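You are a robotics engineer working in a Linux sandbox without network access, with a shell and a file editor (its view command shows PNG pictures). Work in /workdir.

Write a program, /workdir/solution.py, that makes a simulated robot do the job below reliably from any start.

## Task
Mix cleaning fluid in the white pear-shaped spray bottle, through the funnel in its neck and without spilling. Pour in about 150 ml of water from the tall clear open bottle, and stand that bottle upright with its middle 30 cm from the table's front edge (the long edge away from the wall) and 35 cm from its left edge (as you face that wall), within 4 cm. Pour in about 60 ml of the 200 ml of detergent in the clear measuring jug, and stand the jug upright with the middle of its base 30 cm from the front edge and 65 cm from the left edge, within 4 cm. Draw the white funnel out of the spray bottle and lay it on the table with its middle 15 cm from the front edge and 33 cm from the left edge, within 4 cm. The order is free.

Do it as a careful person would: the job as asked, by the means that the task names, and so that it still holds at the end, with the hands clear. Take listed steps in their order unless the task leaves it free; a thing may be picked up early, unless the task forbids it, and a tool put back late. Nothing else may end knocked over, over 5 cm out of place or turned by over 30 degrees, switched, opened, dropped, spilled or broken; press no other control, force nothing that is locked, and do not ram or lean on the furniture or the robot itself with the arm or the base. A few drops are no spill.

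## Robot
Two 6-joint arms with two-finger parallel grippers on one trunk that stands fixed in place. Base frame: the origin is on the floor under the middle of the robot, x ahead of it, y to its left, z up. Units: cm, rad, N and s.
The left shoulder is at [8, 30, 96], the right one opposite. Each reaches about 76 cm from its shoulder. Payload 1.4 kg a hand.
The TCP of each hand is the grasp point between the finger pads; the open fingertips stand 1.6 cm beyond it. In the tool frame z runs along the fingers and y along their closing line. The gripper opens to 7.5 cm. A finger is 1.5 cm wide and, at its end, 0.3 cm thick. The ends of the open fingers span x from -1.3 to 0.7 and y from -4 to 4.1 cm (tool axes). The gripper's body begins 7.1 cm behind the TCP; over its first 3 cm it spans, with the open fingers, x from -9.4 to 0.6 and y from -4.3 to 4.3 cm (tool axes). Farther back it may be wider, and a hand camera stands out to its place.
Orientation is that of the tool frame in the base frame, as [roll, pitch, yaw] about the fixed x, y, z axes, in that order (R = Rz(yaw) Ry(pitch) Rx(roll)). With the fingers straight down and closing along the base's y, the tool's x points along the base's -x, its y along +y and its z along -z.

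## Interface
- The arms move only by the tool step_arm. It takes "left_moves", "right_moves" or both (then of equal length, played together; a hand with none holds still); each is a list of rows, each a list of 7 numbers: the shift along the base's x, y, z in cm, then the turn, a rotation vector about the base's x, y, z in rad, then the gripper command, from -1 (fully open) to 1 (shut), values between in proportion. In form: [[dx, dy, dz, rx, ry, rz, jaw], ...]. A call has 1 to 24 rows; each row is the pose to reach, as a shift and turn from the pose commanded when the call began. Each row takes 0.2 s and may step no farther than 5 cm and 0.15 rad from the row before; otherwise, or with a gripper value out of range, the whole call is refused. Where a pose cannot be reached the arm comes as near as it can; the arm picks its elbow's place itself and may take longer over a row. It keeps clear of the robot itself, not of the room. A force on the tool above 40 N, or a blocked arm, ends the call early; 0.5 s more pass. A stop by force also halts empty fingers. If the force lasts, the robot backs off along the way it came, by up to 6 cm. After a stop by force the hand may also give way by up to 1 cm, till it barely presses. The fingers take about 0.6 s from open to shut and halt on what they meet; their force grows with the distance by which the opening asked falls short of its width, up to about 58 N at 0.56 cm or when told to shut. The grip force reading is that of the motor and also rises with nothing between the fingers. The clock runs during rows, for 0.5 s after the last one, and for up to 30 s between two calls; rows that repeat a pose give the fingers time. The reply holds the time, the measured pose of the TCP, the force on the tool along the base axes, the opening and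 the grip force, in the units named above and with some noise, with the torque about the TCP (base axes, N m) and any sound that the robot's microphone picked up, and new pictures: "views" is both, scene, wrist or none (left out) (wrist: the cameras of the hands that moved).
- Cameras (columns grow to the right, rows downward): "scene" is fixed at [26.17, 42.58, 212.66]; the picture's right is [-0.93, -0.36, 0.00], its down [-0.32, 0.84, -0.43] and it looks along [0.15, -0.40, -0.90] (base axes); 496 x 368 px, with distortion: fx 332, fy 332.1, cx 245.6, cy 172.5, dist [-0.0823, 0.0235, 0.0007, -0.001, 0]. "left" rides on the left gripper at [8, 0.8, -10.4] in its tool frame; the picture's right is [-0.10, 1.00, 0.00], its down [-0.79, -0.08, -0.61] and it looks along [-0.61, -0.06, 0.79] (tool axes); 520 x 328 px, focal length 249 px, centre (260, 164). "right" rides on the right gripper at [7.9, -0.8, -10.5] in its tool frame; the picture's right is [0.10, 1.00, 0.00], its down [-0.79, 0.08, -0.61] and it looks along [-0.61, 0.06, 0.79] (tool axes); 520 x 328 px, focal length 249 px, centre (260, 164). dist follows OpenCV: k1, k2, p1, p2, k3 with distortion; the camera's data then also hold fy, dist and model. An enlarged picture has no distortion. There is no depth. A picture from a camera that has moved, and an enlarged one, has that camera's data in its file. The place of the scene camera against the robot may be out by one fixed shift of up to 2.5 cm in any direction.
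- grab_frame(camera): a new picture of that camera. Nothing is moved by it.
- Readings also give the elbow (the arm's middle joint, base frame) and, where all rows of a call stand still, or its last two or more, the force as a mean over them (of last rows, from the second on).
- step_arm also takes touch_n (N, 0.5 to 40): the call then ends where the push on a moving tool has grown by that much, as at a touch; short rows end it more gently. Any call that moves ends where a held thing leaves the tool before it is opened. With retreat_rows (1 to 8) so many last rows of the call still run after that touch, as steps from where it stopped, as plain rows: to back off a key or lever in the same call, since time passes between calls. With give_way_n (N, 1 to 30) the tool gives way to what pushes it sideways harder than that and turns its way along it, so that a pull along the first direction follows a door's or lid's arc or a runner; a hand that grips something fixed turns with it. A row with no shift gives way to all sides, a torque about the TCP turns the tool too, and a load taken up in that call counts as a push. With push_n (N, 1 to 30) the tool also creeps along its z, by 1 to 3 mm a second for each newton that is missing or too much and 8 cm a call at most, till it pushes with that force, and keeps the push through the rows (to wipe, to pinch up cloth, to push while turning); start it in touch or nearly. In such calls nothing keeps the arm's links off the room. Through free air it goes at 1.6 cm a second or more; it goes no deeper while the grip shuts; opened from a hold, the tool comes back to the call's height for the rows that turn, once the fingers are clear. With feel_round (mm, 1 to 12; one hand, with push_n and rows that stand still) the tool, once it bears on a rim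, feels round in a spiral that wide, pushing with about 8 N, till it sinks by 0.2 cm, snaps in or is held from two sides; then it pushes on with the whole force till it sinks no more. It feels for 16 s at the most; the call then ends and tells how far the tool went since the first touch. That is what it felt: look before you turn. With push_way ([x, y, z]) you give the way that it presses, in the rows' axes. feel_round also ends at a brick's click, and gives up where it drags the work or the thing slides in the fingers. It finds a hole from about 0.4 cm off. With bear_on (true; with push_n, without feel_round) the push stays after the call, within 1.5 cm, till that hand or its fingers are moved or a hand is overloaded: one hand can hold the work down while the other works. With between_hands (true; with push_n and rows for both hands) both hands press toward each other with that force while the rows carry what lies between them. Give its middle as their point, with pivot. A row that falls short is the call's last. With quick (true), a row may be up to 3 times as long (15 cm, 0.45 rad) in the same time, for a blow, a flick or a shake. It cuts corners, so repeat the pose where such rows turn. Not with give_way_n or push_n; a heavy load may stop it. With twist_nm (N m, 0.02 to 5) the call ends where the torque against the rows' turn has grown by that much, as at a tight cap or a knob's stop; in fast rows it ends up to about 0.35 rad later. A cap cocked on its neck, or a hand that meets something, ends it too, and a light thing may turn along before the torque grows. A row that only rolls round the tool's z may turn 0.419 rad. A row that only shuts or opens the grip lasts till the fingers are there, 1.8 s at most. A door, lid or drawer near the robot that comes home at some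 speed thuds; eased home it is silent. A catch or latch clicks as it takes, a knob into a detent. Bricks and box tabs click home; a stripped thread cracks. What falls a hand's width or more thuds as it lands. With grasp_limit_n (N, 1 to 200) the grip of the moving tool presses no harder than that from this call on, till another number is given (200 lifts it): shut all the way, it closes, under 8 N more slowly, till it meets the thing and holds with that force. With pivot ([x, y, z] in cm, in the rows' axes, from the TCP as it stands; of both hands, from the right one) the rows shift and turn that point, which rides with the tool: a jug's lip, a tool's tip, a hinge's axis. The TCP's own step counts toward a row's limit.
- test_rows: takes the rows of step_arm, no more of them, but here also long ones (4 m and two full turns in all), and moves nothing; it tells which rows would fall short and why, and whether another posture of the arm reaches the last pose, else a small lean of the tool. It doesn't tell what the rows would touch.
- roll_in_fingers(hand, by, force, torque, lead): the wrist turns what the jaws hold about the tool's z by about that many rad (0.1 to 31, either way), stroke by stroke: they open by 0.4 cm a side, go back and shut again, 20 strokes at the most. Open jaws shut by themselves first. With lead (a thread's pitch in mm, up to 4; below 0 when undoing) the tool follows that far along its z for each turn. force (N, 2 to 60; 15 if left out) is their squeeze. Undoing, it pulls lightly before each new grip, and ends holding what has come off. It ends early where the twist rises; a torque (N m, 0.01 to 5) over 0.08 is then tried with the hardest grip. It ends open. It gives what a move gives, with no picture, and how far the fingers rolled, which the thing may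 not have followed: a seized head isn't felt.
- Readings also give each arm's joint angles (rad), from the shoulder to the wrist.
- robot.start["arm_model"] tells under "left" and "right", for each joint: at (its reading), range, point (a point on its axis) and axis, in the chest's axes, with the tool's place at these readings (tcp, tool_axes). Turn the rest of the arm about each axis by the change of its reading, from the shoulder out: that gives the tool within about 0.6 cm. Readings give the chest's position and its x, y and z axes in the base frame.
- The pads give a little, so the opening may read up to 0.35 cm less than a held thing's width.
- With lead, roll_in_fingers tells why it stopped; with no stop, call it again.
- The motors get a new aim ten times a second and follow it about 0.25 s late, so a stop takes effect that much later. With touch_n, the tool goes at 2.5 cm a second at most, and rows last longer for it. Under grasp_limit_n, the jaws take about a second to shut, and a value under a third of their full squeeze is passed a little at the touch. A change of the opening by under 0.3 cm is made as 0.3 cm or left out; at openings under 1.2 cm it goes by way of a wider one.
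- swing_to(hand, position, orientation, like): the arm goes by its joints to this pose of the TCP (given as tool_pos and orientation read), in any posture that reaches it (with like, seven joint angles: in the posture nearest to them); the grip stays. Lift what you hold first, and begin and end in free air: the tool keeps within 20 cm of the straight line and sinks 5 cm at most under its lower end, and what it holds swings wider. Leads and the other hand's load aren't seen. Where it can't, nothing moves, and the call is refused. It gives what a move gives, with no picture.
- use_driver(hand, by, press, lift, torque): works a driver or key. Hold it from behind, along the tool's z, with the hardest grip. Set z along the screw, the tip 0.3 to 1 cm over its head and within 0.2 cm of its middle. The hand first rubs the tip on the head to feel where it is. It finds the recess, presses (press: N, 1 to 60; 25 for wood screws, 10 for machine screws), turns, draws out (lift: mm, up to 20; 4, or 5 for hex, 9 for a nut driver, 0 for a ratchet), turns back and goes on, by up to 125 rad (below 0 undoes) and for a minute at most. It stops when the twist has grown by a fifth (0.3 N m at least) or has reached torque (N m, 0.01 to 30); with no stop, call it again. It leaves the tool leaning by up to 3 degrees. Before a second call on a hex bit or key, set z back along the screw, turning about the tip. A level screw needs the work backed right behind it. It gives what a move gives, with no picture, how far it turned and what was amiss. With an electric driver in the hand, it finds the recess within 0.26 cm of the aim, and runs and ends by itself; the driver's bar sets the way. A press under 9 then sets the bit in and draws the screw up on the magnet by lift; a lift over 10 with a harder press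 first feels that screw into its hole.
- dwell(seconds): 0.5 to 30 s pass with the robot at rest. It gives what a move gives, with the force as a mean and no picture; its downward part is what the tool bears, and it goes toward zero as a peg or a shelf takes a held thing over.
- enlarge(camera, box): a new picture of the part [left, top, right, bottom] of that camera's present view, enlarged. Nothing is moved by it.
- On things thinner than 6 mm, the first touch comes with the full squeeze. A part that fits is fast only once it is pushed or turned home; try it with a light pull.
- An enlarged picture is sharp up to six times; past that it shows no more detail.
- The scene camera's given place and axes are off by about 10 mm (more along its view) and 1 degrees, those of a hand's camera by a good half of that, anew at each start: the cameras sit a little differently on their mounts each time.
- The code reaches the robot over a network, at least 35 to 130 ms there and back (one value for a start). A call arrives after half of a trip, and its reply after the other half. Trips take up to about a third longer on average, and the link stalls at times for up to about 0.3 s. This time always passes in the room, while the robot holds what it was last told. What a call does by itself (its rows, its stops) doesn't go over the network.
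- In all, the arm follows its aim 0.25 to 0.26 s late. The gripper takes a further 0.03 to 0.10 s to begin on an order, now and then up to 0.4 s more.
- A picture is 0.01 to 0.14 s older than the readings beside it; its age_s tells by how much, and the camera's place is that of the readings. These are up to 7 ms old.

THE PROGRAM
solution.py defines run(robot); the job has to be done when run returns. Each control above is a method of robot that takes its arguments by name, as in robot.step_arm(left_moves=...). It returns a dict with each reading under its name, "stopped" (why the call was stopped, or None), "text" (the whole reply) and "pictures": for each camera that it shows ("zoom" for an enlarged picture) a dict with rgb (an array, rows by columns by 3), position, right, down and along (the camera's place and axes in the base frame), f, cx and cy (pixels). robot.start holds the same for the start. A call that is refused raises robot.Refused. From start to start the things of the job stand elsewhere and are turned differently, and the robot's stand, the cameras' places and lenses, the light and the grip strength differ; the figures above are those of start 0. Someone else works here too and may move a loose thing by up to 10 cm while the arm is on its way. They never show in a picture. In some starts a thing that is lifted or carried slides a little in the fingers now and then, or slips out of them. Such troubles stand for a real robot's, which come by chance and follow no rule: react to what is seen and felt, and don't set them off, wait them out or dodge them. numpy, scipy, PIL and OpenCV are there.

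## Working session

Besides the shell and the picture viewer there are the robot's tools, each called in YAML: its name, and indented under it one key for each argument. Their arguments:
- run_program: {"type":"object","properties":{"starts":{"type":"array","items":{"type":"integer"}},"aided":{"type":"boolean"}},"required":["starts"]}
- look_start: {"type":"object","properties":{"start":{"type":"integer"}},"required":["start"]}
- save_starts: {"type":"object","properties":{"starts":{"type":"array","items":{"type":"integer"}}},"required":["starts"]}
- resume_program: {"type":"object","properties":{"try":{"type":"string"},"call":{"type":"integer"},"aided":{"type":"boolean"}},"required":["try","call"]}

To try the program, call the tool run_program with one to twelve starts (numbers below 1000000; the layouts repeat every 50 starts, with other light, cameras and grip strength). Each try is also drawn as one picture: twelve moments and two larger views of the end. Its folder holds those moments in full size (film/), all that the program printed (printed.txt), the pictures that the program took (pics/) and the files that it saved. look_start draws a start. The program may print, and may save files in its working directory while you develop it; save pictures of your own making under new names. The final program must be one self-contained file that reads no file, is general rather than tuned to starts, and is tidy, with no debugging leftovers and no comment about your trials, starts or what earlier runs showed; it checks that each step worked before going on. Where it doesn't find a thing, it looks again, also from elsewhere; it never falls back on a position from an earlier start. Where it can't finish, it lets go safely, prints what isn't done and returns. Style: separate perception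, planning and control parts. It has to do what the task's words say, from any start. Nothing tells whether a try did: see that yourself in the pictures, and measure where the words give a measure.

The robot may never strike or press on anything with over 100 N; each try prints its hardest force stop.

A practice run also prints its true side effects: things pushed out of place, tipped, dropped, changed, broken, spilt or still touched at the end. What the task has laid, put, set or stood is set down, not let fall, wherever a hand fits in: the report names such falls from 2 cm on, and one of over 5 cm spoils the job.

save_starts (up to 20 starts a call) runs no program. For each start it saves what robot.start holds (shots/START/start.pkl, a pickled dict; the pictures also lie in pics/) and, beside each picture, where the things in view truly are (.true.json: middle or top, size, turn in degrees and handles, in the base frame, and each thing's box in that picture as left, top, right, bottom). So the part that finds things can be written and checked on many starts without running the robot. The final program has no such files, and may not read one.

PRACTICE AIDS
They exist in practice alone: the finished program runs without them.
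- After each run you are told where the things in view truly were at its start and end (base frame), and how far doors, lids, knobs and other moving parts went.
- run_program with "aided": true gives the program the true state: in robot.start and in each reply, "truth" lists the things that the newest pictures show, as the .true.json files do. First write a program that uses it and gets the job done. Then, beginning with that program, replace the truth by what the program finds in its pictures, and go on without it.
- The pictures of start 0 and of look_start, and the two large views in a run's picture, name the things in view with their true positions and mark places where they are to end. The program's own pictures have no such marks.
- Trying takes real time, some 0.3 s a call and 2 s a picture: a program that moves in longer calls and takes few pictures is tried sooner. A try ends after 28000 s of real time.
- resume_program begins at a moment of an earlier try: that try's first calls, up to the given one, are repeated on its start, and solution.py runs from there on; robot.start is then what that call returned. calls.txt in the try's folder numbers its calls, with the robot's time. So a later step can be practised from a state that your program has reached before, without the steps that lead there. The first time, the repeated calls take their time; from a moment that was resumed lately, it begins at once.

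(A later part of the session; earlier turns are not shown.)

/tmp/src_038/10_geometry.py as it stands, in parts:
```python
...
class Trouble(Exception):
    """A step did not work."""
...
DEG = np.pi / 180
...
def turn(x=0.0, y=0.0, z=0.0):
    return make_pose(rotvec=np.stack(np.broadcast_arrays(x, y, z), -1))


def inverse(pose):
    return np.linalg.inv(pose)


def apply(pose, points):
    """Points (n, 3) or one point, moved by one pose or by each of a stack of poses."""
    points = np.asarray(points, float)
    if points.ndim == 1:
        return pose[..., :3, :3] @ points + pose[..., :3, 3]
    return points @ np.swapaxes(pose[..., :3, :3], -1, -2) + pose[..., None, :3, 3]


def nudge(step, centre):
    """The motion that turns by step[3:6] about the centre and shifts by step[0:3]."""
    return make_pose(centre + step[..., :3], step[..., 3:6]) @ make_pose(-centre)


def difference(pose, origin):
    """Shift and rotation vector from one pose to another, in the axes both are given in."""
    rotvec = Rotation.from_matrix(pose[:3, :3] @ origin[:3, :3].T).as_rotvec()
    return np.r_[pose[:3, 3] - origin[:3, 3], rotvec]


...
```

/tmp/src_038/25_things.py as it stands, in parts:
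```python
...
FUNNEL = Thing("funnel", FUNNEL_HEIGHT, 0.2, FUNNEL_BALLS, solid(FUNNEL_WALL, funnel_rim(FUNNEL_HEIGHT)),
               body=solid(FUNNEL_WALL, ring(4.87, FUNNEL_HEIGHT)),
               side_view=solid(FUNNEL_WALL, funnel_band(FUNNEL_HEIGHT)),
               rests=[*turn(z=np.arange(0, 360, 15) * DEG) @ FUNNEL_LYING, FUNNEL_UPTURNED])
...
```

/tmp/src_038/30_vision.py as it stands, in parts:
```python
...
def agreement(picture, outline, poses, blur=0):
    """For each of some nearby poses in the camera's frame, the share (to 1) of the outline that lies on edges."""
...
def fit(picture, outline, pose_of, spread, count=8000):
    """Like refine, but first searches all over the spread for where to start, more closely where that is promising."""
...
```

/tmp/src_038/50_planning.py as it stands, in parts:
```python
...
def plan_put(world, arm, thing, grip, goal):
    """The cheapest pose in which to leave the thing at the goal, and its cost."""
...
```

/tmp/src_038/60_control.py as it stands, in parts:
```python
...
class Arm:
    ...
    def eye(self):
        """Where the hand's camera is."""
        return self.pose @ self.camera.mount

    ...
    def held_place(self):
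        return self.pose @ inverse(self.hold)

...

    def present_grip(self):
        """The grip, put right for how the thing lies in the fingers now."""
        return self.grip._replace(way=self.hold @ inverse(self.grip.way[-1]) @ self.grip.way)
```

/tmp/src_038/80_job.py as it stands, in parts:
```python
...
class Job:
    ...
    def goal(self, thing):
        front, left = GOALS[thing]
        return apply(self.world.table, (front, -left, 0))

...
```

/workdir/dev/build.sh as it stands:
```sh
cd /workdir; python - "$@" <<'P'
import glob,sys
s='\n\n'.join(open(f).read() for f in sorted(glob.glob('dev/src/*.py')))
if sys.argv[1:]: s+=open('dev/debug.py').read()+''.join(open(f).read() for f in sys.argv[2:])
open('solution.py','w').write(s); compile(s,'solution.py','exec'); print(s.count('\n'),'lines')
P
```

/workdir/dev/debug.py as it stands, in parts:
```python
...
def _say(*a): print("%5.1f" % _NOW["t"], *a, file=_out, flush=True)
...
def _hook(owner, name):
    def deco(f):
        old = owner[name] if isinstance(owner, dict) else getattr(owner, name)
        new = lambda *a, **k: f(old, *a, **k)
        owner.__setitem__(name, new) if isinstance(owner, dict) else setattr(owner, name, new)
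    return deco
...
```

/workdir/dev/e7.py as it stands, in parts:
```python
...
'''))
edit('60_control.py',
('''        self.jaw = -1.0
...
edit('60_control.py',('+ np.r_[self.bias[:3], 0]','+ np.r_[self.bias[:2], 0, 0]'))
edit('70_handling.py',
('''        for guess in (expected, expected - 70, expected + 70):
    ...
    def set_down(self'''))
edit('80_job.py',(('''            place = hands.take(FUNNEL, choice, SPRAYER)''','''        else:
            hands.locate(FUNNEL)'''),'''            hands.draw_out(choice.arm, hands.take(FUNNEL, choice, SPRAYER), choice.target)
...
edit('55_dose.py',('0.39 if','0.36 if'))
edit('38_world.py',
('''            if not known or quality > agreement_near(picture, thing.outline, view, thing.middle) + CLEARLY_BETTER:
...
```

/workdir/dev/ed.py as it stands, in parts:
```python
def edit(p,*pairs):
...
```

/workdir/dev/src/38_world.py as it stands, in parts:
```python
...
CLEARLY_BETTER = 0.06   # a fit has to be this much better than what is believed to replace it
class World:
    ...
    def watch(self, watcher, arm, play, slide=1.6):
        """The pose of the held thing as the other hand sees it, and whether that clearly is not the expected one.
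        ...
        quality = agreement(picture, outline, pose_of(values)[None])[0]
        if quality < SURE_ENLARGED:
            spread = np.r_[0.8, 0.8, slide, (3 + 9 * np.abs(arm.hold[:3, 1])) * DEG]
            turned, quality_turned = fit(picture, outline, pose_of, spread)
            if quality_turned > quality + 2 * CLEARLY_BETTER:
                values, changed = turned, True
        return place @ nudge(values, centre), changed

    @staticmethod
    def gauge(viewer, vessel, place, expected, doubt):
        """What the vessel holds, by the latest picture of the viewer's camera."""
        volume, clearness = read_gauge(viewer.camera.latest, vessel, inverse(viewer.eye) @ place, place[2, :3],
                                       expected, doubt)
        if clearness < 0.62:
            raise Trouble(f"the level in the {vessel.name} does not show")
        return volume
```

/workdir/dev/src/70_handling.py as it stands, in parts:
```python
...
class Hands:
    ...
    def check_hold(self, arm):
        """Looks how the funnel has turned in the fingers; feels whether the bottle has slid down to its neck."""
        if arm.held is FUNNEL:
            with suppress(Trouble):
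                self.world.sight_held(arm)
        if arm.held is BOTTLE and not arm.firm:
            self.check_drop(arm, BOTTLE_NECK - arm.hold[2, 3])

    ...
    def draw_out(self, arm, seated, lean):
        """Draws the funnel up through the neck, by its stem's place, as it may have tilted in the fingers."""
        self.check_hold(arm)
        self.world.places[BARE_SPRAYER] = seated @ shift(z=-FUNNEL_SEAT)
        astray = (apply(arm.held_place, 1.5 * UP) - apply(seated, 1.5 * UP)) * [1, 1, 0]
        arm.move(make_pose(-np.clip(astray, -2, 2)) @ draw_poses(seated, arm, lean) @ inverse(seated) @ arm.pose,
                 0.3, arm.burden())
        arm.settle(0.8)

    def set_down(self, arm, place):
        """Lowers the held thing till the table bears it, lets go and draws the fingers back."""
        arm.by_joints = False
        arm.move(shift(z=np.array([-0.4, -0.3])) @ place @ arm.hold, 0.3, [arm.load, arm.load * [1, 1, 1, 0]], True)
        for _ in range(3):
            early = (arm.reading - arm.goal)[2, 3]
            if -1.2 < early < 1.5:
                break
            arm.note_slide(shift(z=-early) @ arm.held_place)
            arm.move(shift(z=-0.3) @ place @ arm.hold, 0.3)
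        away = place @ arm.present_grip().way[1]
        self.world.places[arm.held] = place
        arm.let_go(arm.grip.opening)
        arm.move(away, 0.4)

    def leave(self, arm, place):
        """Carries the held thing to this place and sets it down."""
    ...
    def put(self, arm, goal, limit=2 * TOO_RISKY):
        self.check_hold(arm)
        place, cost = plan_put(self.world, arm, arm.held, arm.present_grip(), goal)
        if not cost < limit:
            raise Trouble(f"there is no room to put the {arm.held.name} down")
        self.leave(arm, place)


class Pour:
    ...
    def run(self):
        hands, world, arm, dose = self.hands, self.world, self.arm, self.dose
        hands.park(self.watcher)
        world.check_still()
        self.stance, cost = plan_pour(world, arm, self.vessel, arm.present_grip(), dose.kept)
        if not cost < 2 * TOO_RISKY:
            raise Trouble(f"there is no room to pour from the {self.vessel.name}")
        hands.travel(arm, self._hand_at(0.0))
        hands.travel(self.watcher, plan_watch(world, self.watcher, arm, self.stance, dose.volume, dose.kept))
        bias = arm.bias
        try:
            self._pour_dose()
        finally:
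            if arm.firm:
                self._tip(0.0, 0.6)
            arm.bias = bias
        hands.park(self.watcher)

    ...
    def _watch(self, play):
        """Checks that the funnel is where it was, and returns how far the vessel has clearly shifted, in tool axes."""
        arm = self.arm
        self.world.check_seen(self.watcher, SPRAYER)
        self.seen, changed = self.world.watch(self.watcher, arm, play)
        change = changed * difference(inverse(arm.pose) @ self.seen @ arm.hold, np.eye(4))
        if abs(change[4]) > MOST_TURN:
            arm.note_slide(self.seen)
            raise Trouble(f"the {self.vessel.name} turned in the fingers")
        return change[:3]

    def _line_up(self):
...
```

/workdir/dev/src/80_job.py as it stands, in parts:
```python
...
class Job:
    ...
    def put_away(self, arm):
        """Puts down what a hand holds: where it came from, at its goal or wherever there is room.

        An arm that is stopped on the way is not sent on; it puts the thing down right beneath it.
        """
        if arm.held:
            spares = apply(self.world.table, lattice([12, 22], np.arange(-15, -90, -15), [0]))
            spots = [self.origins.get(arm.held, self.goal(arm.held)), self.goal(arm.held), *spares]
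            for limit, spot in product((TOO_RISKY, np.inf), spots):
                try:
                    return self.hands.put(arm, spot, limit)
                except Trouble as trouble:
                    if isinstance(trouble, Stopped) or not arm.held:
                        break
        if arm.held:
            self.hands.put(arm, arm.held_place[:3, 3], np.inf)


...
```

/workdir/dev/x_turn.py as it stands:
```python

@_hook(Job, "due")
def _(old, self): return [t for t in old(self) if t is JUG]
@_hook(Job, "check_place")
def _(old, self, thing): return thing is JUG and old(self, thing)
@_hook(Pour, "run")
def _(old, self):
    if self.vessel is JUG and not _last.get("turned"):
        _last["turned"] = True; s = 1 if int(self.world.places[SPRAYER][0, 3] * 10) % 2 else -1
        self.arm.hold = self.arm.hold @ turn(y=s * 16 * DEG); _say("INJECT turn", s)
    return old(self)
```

```bash
cd /workdir/dev; cp /tmp/src_038/38_world.py src/38_world.py; python - <<'E'
from ed import edit
edit('38_world.py',
('''    @staticmethod
    def gauge(''','''    @staticmethod
    def look_for_turn(watcher, arm, seen):
        """The pose just seen, or one turned far from it between the pads if that fits the picture clearly better."""
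        picture, outline, view = watcher.camera.latest, arm.held.side_view, inverse(watcher.eye) @ seen
        centre, closing_line = arm.hold[:3, 3], arm.hold[:3, 1]
        values, quality = fit(picture, outline, lambda step: view @ nudge(step, centre),
                              np.r_[0.8, 0.8, 1.6, (3 + 9 * np.abs(closing_line)) * DEG])
        better = quality > agreement(picture, outline, view[None])[0] + CLEARLY_BETTER
        return seen @ nudge(values, centre) if better and abs(values[3:] @ closing_line) > 6 * DEG else seen

    @staticmethod
    def gauge('''))
edit('70_handling.py',
('''        self.seen, changed = self.world.watch(self.watcher, arm, play)
        change = changed * difference(inverse(arm.pose) @ self.seen @ arm.hold, np.eye(4))
''','''        seen, changed = self.world.watch(self.watcher, arm, play)
        self.seen = self.world.look_for_turn(self.watcher, arm, seen)
        change = difference(inverse(arm.pose) @ self.seen @ arm.hold, np.eye(4))
'''),
('''        return change[:3]
''','''        return changed * change[:3]
'''),
('''        self.check_hold(arm)
        place, cost = plan_put(self.world, arm, arm.held, arm.present_grip(), goal)
        if not cost < limit:
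            raise Trouble(f"there is no room to put the {arm.held.name} down")
        self.leave(arm, place)
''','''        """Puts the held thing down at the goal.

        With no limit to the risk, a thing that has turned too far for the hand to clear the table is set down leaning.
        """
        self.check_hold(arm)
        taken = arm.grip.way[-1]
        for share in [1] if limit < np.inf else [1, 0.6, 0.3, 0]:
            hold = nudge(share * difference(arm.hold, taken), taken[:3, 3]) @ taken
            place, cost = plan_put(self.world, arm, arm.held, arm.grip_with(hold), goal)
            if cost < limit:
                arm.hold = hold
                return self.leave(arm, place)
        raise Trouble(f"there is no room to put the {arm.held.name} down")
'''),
('arm.present_grip().way[1]','arm.grip_with(arm.hold).way[1]'),
('self.vessel, arm.present_grip(), dose.kept','self.vessel, arm.grip_with(arm.hold), dose.kept'))
edit('60_control.py',
('''    def present_grip(self):
        """The grip, put right for how the thing lies in the fingers now."""
        return self.grip._replace(way=self.hold @ inverse''','''    def grip_with(self, hold):
        """The grip, put right for a thing that has come to lie like this in the fingers."""
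        return self.grip._replace(way=hold @ inverse'''))
edit('80_job.py',
('''            self.hands.put(arm, arm.held_place[:3, 3], np.inf)
''','''            front, left, _ = apply(inverse(self.world.table), arm.held_place[:3, 3])
            self.hands.put(arm, apply(self.world.table, (max(front, 9), min(left, -9), 0)), np.inf)
'''),
('it puts the thing down right beneath it.','it puts the thing on the nearest part of the table.'))
E
grep -n "present_grip" src/*.py *.py; awk 'length>120' src/*.py; bash build.sh dev dev/x_turn.py
```

```text
e1.py:30:        away = place @ arm.present_grip().way[1]
sol_015.py:1506:    def present_grip(self):
sol_015.py:1611:        away = place @ arm.present_grip().way[1]
sol_015.py:1618:        place, cost = plan_put(self.world, arm, arm.held, arm.present_grip(), goal)
sol_015.py:1639:        self.stance, cost = plan_pour(world, arm, self.vessel, arm.present_grip(), dose.kept)
2401 lines
```

run_program:
  starts: [3,9,20,14,17]
  aided: true

```text
start 3: the program ran to its end; ended at 217 s after 182 calls; force stops 0; side effects: none; picture: runs/040_start3/film.png
truly, at the start (base frame, cm): water bottle middle [58.5, 21.9, 103.4], turned -98.0 degrees; spray bottle middle [55.9, -1.1, 100.2], turned -8.0 degrees; brown table top [74.5, -15.0, 92.0], turned -90.0 degrees; measuring jug middle [53.3, -24.6, 99.2], turned 68.0 degrees; funnel middle [55.0, -1.0, 109.4], turned -8.0 degrees; spray head middle [65.3, -42.0, 93.5], turned to -0.0 degrees (shut 0.0, open 360.0)
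truly, at the end (base frame, cm): water bottle middle [58.5, 21.9, 103.4], turned -98.0 degrees; spray bottle middle [55.9, -1.1, 100.2], turned -8.0 degrees; brown table top [74.5, -15.0, 92.0], turned -90.0 degrees; measuring jug middle [63.7, -19.2, 99.2], turned 136.0 degrees; funnel middle [55.0, -1.0, 109.4], turned -8.0 degrees; spray head middle [65.3, -42.0, 93.5], turned to -0.0 degrees (shut 0.0, open 360.0); spray head collar middle [68.1, -39.6, 93.8], turned 130.0 degrees
truly, parts that move: spray head turns from 0 (shut) to 360 (open) degrees: -0 at the start, -0 to -0 on the way, -0 at the end; dip tube turns from 0 (shut) to 60 (open) degrees: -0 at the start, -0.4 to -0 on the way, -0 at the end; spray head trigger turns from 0 (shut) to 20 (open) degrees: -0 at the start, -0 to -0 on the way, -0 at the end; spray nozzle turns from 0 (shut) to 180 (open) degrees: 90 at the start, 90 to 90 on the way, 90 at the end
Trying again, as the measuring jug turned in the fingers.
Poured about 0 ml of water.
Poured about 60 ml of detergent.
Not done: pouring the water, putting the water bottle in its place, putting the funnel in its place.

start 9: the program ran to its end; ended at 207 s after 160 calls; force stops 0; side effects: none; picture: runs/040_start9/film.png
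truly, at the start (base frame, cm): water bottle middle [52.7, 25.0, 103.4], turned 50.0 degrees; spray bottle middle [50.0, 1.0, 100.2], turned -90.0 degrees; brown table top [69.5, -10.0, 92.0], turned -90.0 degrees; measuring jug middle [38.2, -22.1, 99.2], turned 83.0 degrees; funnel middle [50.0, 1.9, 109.4], turned -90.0 degrees; spray head middle [60.3, -37.0, 93.5], turned to -0.0 degrees (shut 0.0, open 360.0); spray nozzle middle [62.7, -41.2, 93.0], turned to 90.0 degrees (shut 0.0, open 180.0); spray head collar middle [63.1, -34.6, 93.8], turned 130.0 degrees; spray head trigger middle [64.6, -38.3, 93.4], turned to -0.0 degrees (shut 0.0, open 20.0)
truly, at the end (base frame, cm): water bottle middle [52.7, 25.0, 103.4], turned 50.0 degrees; spray bottle middle [50.0, 1.0, 100.2], turned -90.0 degrees; brown table top [69.5, -10.0, 92.0], turned -90.0 degrees; measuring jug middle [58.8, -14.0, 99.2], turned 136.0 degrees; funnel middle [50.0, 1.9, 109.4], turned -90.0 degrees; spray head middle [60.3, -37.0, 93.5], turned to -0.0 degrees (shut 0.0, open 360.0); spray head collar middle [63.1, -34.6, 93.8], turned 130.0 degrees; spray nozzle middle [62.7, -41.2, 93.0], turned to 90.0 degrees (shut 0.0, open 180.0); spray head trigger middle [64.6, -38.3, 93.4], turned to -0.0 degrees (shut 0.0, open 20.0)
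truly, parts that move: spray head turns from 0 (shut) to 360 (open) degrees: -0 at the start, -0 to -0 on the way, -0 at the end; spray nozzle turns from 0 (shut) to 180 (open) degrees: 90 at the start, 90 to 90 on the way, 90 at the end; spray head trigger turns from 0 (shut) to 20 (open) degrees: -0 at the start, -0 to -0 on the way, -0 at the end; dip tube turns from 0 (shut) to 60 (open) degrees: -0.4 at the start, -0.4 to -0.4 on the way, -0.4 at the end
Trying again, as the measuring jug turned in the fingers.
Poured about 0 ml of water.
Poured about 62 ml of detergent.
Not done: pouring the water, putting the water bottle in its place, putting the funnel in its place.

start 20: the program ran to its end; ended at 211 s after 198 calls; force stops 0; side effects: none; picture: runs/040_start20/film.png
truly, at the start (base frame, cm): water bottle middle [46.1, 24.7, 103.4], turned -46.0 degrees; spray bottle middle [50.0, -2.5, 100.2], turned -180.0 degrees; brown table top [69.5, -15.0, 92.0], turned -90.0 degrees; measuring jug middle [57.0, -28.8, 99.2], turned 177.0 degrees; funnel middle [50.9, -2.5, 109.4], turned -179.0 degrees; spray head middle [60.3, -42.0, 93.5], turned to -0.0 degrees (shut 0.0, open 360.0); spray head collar middle [63.1, -39.6, 93.8], turned 130.0 degrees
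truly, at the end (base frame, cm): water bottle middle [46.1, 24.7, 103.4], turned -46.0 degrees; spray bottle middle [50.0, -2.5, 100.2], turned -180.0 degrees; brown table top [69.5, -15.0, 92.0], turned -90.0 degrees; measuring jug middle [59.8, -21.9, 99.2], turned -72.0 degrees; funnel middle [50.9, -2.5, 109.4], turned -180.0 degrees; spray head middle [60.3, -42.0, 93.5], turned to -0.0 degrees (shut 0.0, open 360.0); spray head collar middle [63.1, -39.6, 93.8], turned 130.0 degrees; spray nozzle middle [62.6, -46.2, 93.0], turned to 90.0 degrees (shut 0.0, open 180.0); spray head trigger middle [64.6, -43.3, 93.4], turned to -0.0 degrees (shut 0.0, open 20.0)
truly, parts that move: spray head turns from 0 (shut) to 360 (open) degrees: -0 at the start, -0 to -0 on the way, -0 at the end; spray nozzle turns from 0 (shut) to 180 (open) degrees: 90 at the start, 90 to 90 on the way, 90 at the end; spray head trigger turns from 0 (shut) to 20 (open) degrees: -0 at the start, -0 to -0 on the way, -0 at the end; dip tube turns from 0 (shut) to 60 (open) degrees: -0.4 at the start, -0.5 to -0 on the way, -0 at the end; dip tube turns from 0 (shut) to 60 (open) degrees: -0.5 at the start, -0.5 to -0.5 on the way, -0.5 at the end; dip tube turns from 0 (shut) to 60 (open) degrees: -0.5 at the start, -0.5 to -0.5 on the way, -0.5 at the end; dip tube turns from 0 (shut) to 60 (open) degrees: -0.2 at the start, -0.2 to -0.2 on the way, -0.2 at the end
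Trying again, as the measuring jug turned in the fingers.
Poured about 0 ml of water.
Poured about 60 ml of detergent.
Not done: pouring the water, putting the water bottle in its place, putting the funnel in its place.

start 14: the program ran to its end; ended at 210 s after 187 calls; force stops 0; side effects: none; picture: runs/040_start14/film.png
truly, at the start (base frame, cm): water bottle middle [53.6, 26.5, 103.4], turned -89.0 degrees; spray bottle middle [52.6, 1.1, 100.2], turned -3.0 degrees; brown table top [69.5, -10.0, 92.0], turned -90.0 degrees; measuring jug middle [49.7, -23.5, 99.2], turned -173.0 degrees; funnel middle [51.7, 1.2, 109.4], turned -3.0 degrees; spray head middle [60.3, -37.0, 93.5], turned to -0.0 degrees (shut 0.0, open 360.0); spray nozzle middle [62.7, -41.2, 93.0], turned to 90.0 degrees (shut 0.0, open 180.0); spray head collar middle [63.1, -34.6, 93.8], turned 130.0 degrees; spray head trigger middle [64.6, -38.3, 93.4], turned to -0.0 degrees (shut 0.0, open 20.0)
truly, at the end (base frame, cm): water bottle middle [53.6, 26.5, 103.4], turned -89.0 degrees; spray bottle middle [52.6, 1.1, 100.2], turned -3.0 degrees; brown table top [69.5, -10.0, 92.0], turned -90.0 degrees; measuring jug middle [60.0, -17.3, 99.2], turned -61.0 degrees; funnel middle [51.7, 1.2, 109.4], turned -3.0 degrees; spray head middle [60.3, -37.0, 93.5], turned to -0.0 degrees (shut 0.0, open 360.0); spray head collar middle [63.1, -34.6, 93.8], turned 130.0 degrees; spray nozzle middle [62.7, -41.2, 93.0], turned to 90.0 degrees (shut 0.0, open 180.0); spray head trigger middle [64.6, -38.3, 93.4], turned to -0.0 degrees (shut 0.0, open 20.0)
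truly, parts that move: spray head turns from 0 (shut) to 360 (open) degrees: -0 at the start, -0 to -0 on the way, -0 at the end; spray nozzle turns from 0 (shut) to 180 (open) degrees: 90 at the start, 90 to 90 on the way, 90 at the end; spray head trigger turns from 0 (shut) to 20 (open) degrees: -0 at the start, -0 to -0 on the way, -0 at the end; dip tube turns from 0 (shut) to 60 (open) degrees: -0 at the start, -0 to -0 on the way, -0 at the end; dip tube turns from 0 (shut) to 60 (open) degrees: -0.4 at the start, -0.4 to -0.4 on the way, -0.4 at the end; dip tube turns from 0 (shut) to 60 (open) degrees: -0.4 at the start, -0.4 to -0.4 on the way, -0.4 at the end
Trying again, as the measuring jug turned in the fingers.
Poured about 0 ml of water.
Poured about 62 ml of detergent.
Not done: pouring the water, putting the water bottle in its place, putting the funnel in its place.

start 17: the program ran to its end; ended at 170 s after 154 calls; force stops 0; side effects: none; picture: runs/040_start17/film.png
truly, at the start (base frame, cm): water bottle middle [53.1, 23.5, 103.4], turned 20.0 degrees; spray bottle middle [49.9, -2.1, 100.2], turned -96.0 degrees; brown table top [69.5, -15.0, 92.0], turned -90.0 degrees; measuring jug middle [36.8, -23.0, 99.2], turned -69.0 degrees; funnel middle [50.0, -1.2, 109.4], turned -96.0 degrees; spray head middle [60.3, -42.0, 93.5], turned to -0.0 degrees (shut 0.0, open 360.0); spray head collar middle [63.1, -39.6, 93.8], turned 130.0 degrees; spray head trigger middle [64.6, -43.3, 93.4], turned to -0.0 degrees (shut 0.0, open 20.0)
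truly, at the end (base frame, cm): water bottle middle [53.1, 23.5, 103.4], turned 20.0 degrees; spray bottle middle [49.9, -2.1, 100.2], turned -96.0 degrees; brown table top [69.5, -15.0, 92.0], turned -90.0 degrees; measuring jug middle [60.0, -21.8, 99.2], turned -74.0 degrees; funnel middle [50.0, -1.2, 109.4], turned -96.0 degrees; spray head middle [60.3, -42.0, 93.5], turned to -0.0 degrees (shut 0.0, open 360.0); spray head collar middle [63.1, -39.6, 93.8], turned 130.0 degrees; spray nozzle middle [62.7, -46.2, 93.0], turned to 90.0 degrees (shut 0.0, open 180.0); spray head trigger middle [64.6, -43.3, 93.4], turned to -0.0 degrees (shut 0.0, open 20.0)
truly, parts that move: spray head turns from 0 (shut) to 360 (open) degrees: -0 at the start, -0 to -0 on the way, -0 at the end; spray head trigger turns from 0 (shut) to 20 (open) degrees: -0 at the start, -0 to -0 on the way, -0 at the end; spray nozzle turns from 0 (shut) to 180 (open) degrees: 90 at the start, 90 to 90 on the way, 90 at the end
Trying again, as the measuring jug turned in the fingers.
Poured about 0 ml of water.
Poured about 57 ml of detergent.
Not done: pouring the water, putting the water bottle in its place, putting the funnel in its place.
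```

```bash
cd /workdir/dev; grep -c "no room" ../runs/040_*/debug.txt; cat > x_lean.py <<'E'

@_hook(Pour, "run")
def _(old, self):
    self.arm.hold = self.arm.hold @ turn(y=-18 * DEG); _say("INJECT turn")
    self.dose.fill = self.dose.volume + self.dose.amount
    raise Trouble("test of the leaning set-down")
@_hook(Job, "due")
def _(old, self): return [t for t in old(self) if t is not FUNNEL]
@_hook(Job, "check_place")
def _(old, self, thing): return thing is not FUNNEL and old(self, thing)
E
bash build.sh dev dev/x_lean.py
```

```text
../runs/040_start14/debug.txt:0
../runs/040_start17/debug.txt:0
../runs/040_start20/debug.txt:0
../runs/040_start3/debug.txt:0
../runs/040_start9/debug.txt:0
2400 lines
```

run_program:
  starts: [3,17]
  aided: true

```text
start 3: the program ran to its end; ended at 162 s after 185 calls; force stops 0; side effects: none; picture: runs/041_start3/film.png
truly, at the start (base frame, cm): water bottle middle [58.5, 21.9, 103.4], turned -98.0 degrees; spray bottle middle [55.9, -1.1, 100.2], turned -8.0 degrees; brown table top [74.5, -15.0, 92.0], turned -90.0 degrees; measuring jug middle [53.3, -24.6, 99.2], turned 68.0 degrees; funnel middle [55.0, -1.0, 109.4], turned -8.0 degrees; spray head middle [65.3, -42.0, 93.5], turned to -0.0 degrees (shut 0.0, open 360.0)
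truly, at the end (base frame, cm): water bottle middle [64.0, 10.0, 103.4], turned -129.0 degrees; spray bottle middle [55.9, -1.1, 100.2], turned -8.0 degrees; brown table top [74.5, -15.0, 92.0], turned -90.0 degrees; measuring jug middle [64.1, -19.1, 99.2], turned 134.0 degrees; funnel middle [55.0, -1.0, 109.4], turned -8.0 degrees; spray head middle [65.3, -42.0, 93.5], turned to -0.0 degrees (shut 0.0, open 360.0); spray head collar middle [68.1, -39.6, 93.8], turned 130.0 degrees; spray nozzle middle [67.7, -46.2, 93.0], turned to 90.0 degrees (shut 0.0, open 180.0)
truly, parts that move: spray head turns from 0 (shut) to 360 (open) degrees: -0 at the start, -0 to -0 on the way, -0 at the end; dip tube turns from 0 (shut) to 60 (open) degrees: -0 at the start, -0 to -0 on the way, -0 at the end; spray head trigger turns from 0 (shut) to 20 (open) degrees: -0 at the start, -0 to -0 on the way, -0 at the end; spray nozzle turns from 0 (shut) to 180 (open) degrees: 90 at the start, 90 to 90 on the way, 90 at the end; dip tube turns from 0 (shut) to 60 (open) degrees: -0.4 at the start, -0.4 to -0.4 on the way, -0.4 at the end; dip tube turns from 0 (shut) to 60 (open) degrees: -0 at the start, -0 to -0 on the way, -0 at the end
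Trying again, as test of the leaning set-down.
Trying again, as test of the leaning set-down.
Poured about 150 ml of water.
Poured about 60 ml of detergent.
Not done: putting the funnel in its place.

start 17: the program ran to its end; ended at 147 s after 152 calls; force stops 0; side effects: none; picture: runs/041_start17/film.png
truly, at the start (base frame, cm): water bottle middle [53.1, 23.5, 103.4], turned 20.0 degrees; spray bottle middle [49.9, -2.1, 100.2], turned -96.0 degrees; brown table top [69.5, -15.0, 92.0], turned -90.0 degrees; measuring jug middle [36.8, -23.0, 99.2], turned -69.0 degrees; funnel middle [50.0, -1.2, 109.4], turned -96.0 degrees; spray head middle [60.3, -42.0, 93.5], turned to -0.0 degrees (shut 0.0, open 360.0); spray head collar middle [63.1, -39.6, 93.8], turned 130.0 degrees; spray head trigger middle [64.6, -43.3, 93.4], turned to -0.0 degrees (shut 0.0, open 20.0)
truly, at the end (base frame, cm): water bottle middle [58.2, 10.7, 103.4], turned -8.0 degrees; spray bottle middle [49.9, -2.1, 100.2], turned -96.0 degrees; brown table top [69.5, -15.0, 92.0], turned -90.0 degrees; measuring jug middle [59.5, -22.1, 99.2], turned -77.0 degrees; funnel middle [50.0, -1.2, 109.4], turned -96.0 degrees; spray head middle [60.3, -42.0, 93.5], turned to -0.0 degrees (shut 0.0, open 360.0); spray head collar middle [63.1, -39.6, 93.8], turned 130.0 degrees; spray nozzle middle [62.7, -46.2, 93.0], turned to 90.0 degrees (shut 0.0, open 180.0); spray head trigger middle [64.6, -43.3, 93.4], turned to -0.0 degrees (shut 0.0, open 20.0)
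truly, parts that move: spray head turns from 0 (shut) to 360 (open) degrees: -0 at the start, -0 to -0 on the way, -0 at the end; spray head trigger turns from 0 (shut) to 20 (open) degrees: -0 at the start, -0 to -0 on the way, -0 at the end; spray nozzle turns from 0 (shut) to 180 (open) degrees: 90 at the start, 90 to 90 on the way, 90 at the end
Trying again, as test of the leaning set-down.
Trying again, as test of the leaning set-down.
Poured about 150 ml of water.
Poured about 60 ml of detergent.
Not done: putting the funnel in its place.
```

```bash
cd /workdir/dev; grep -c "no room" ../runs/041_*/debug.txt; bash build.sh dev; grep -c INJECT ../solution.py
```

```text
../runs/041_start17/debug.txt:24
../runs/041_start3/debug.txt:24
2390 lines
0
```

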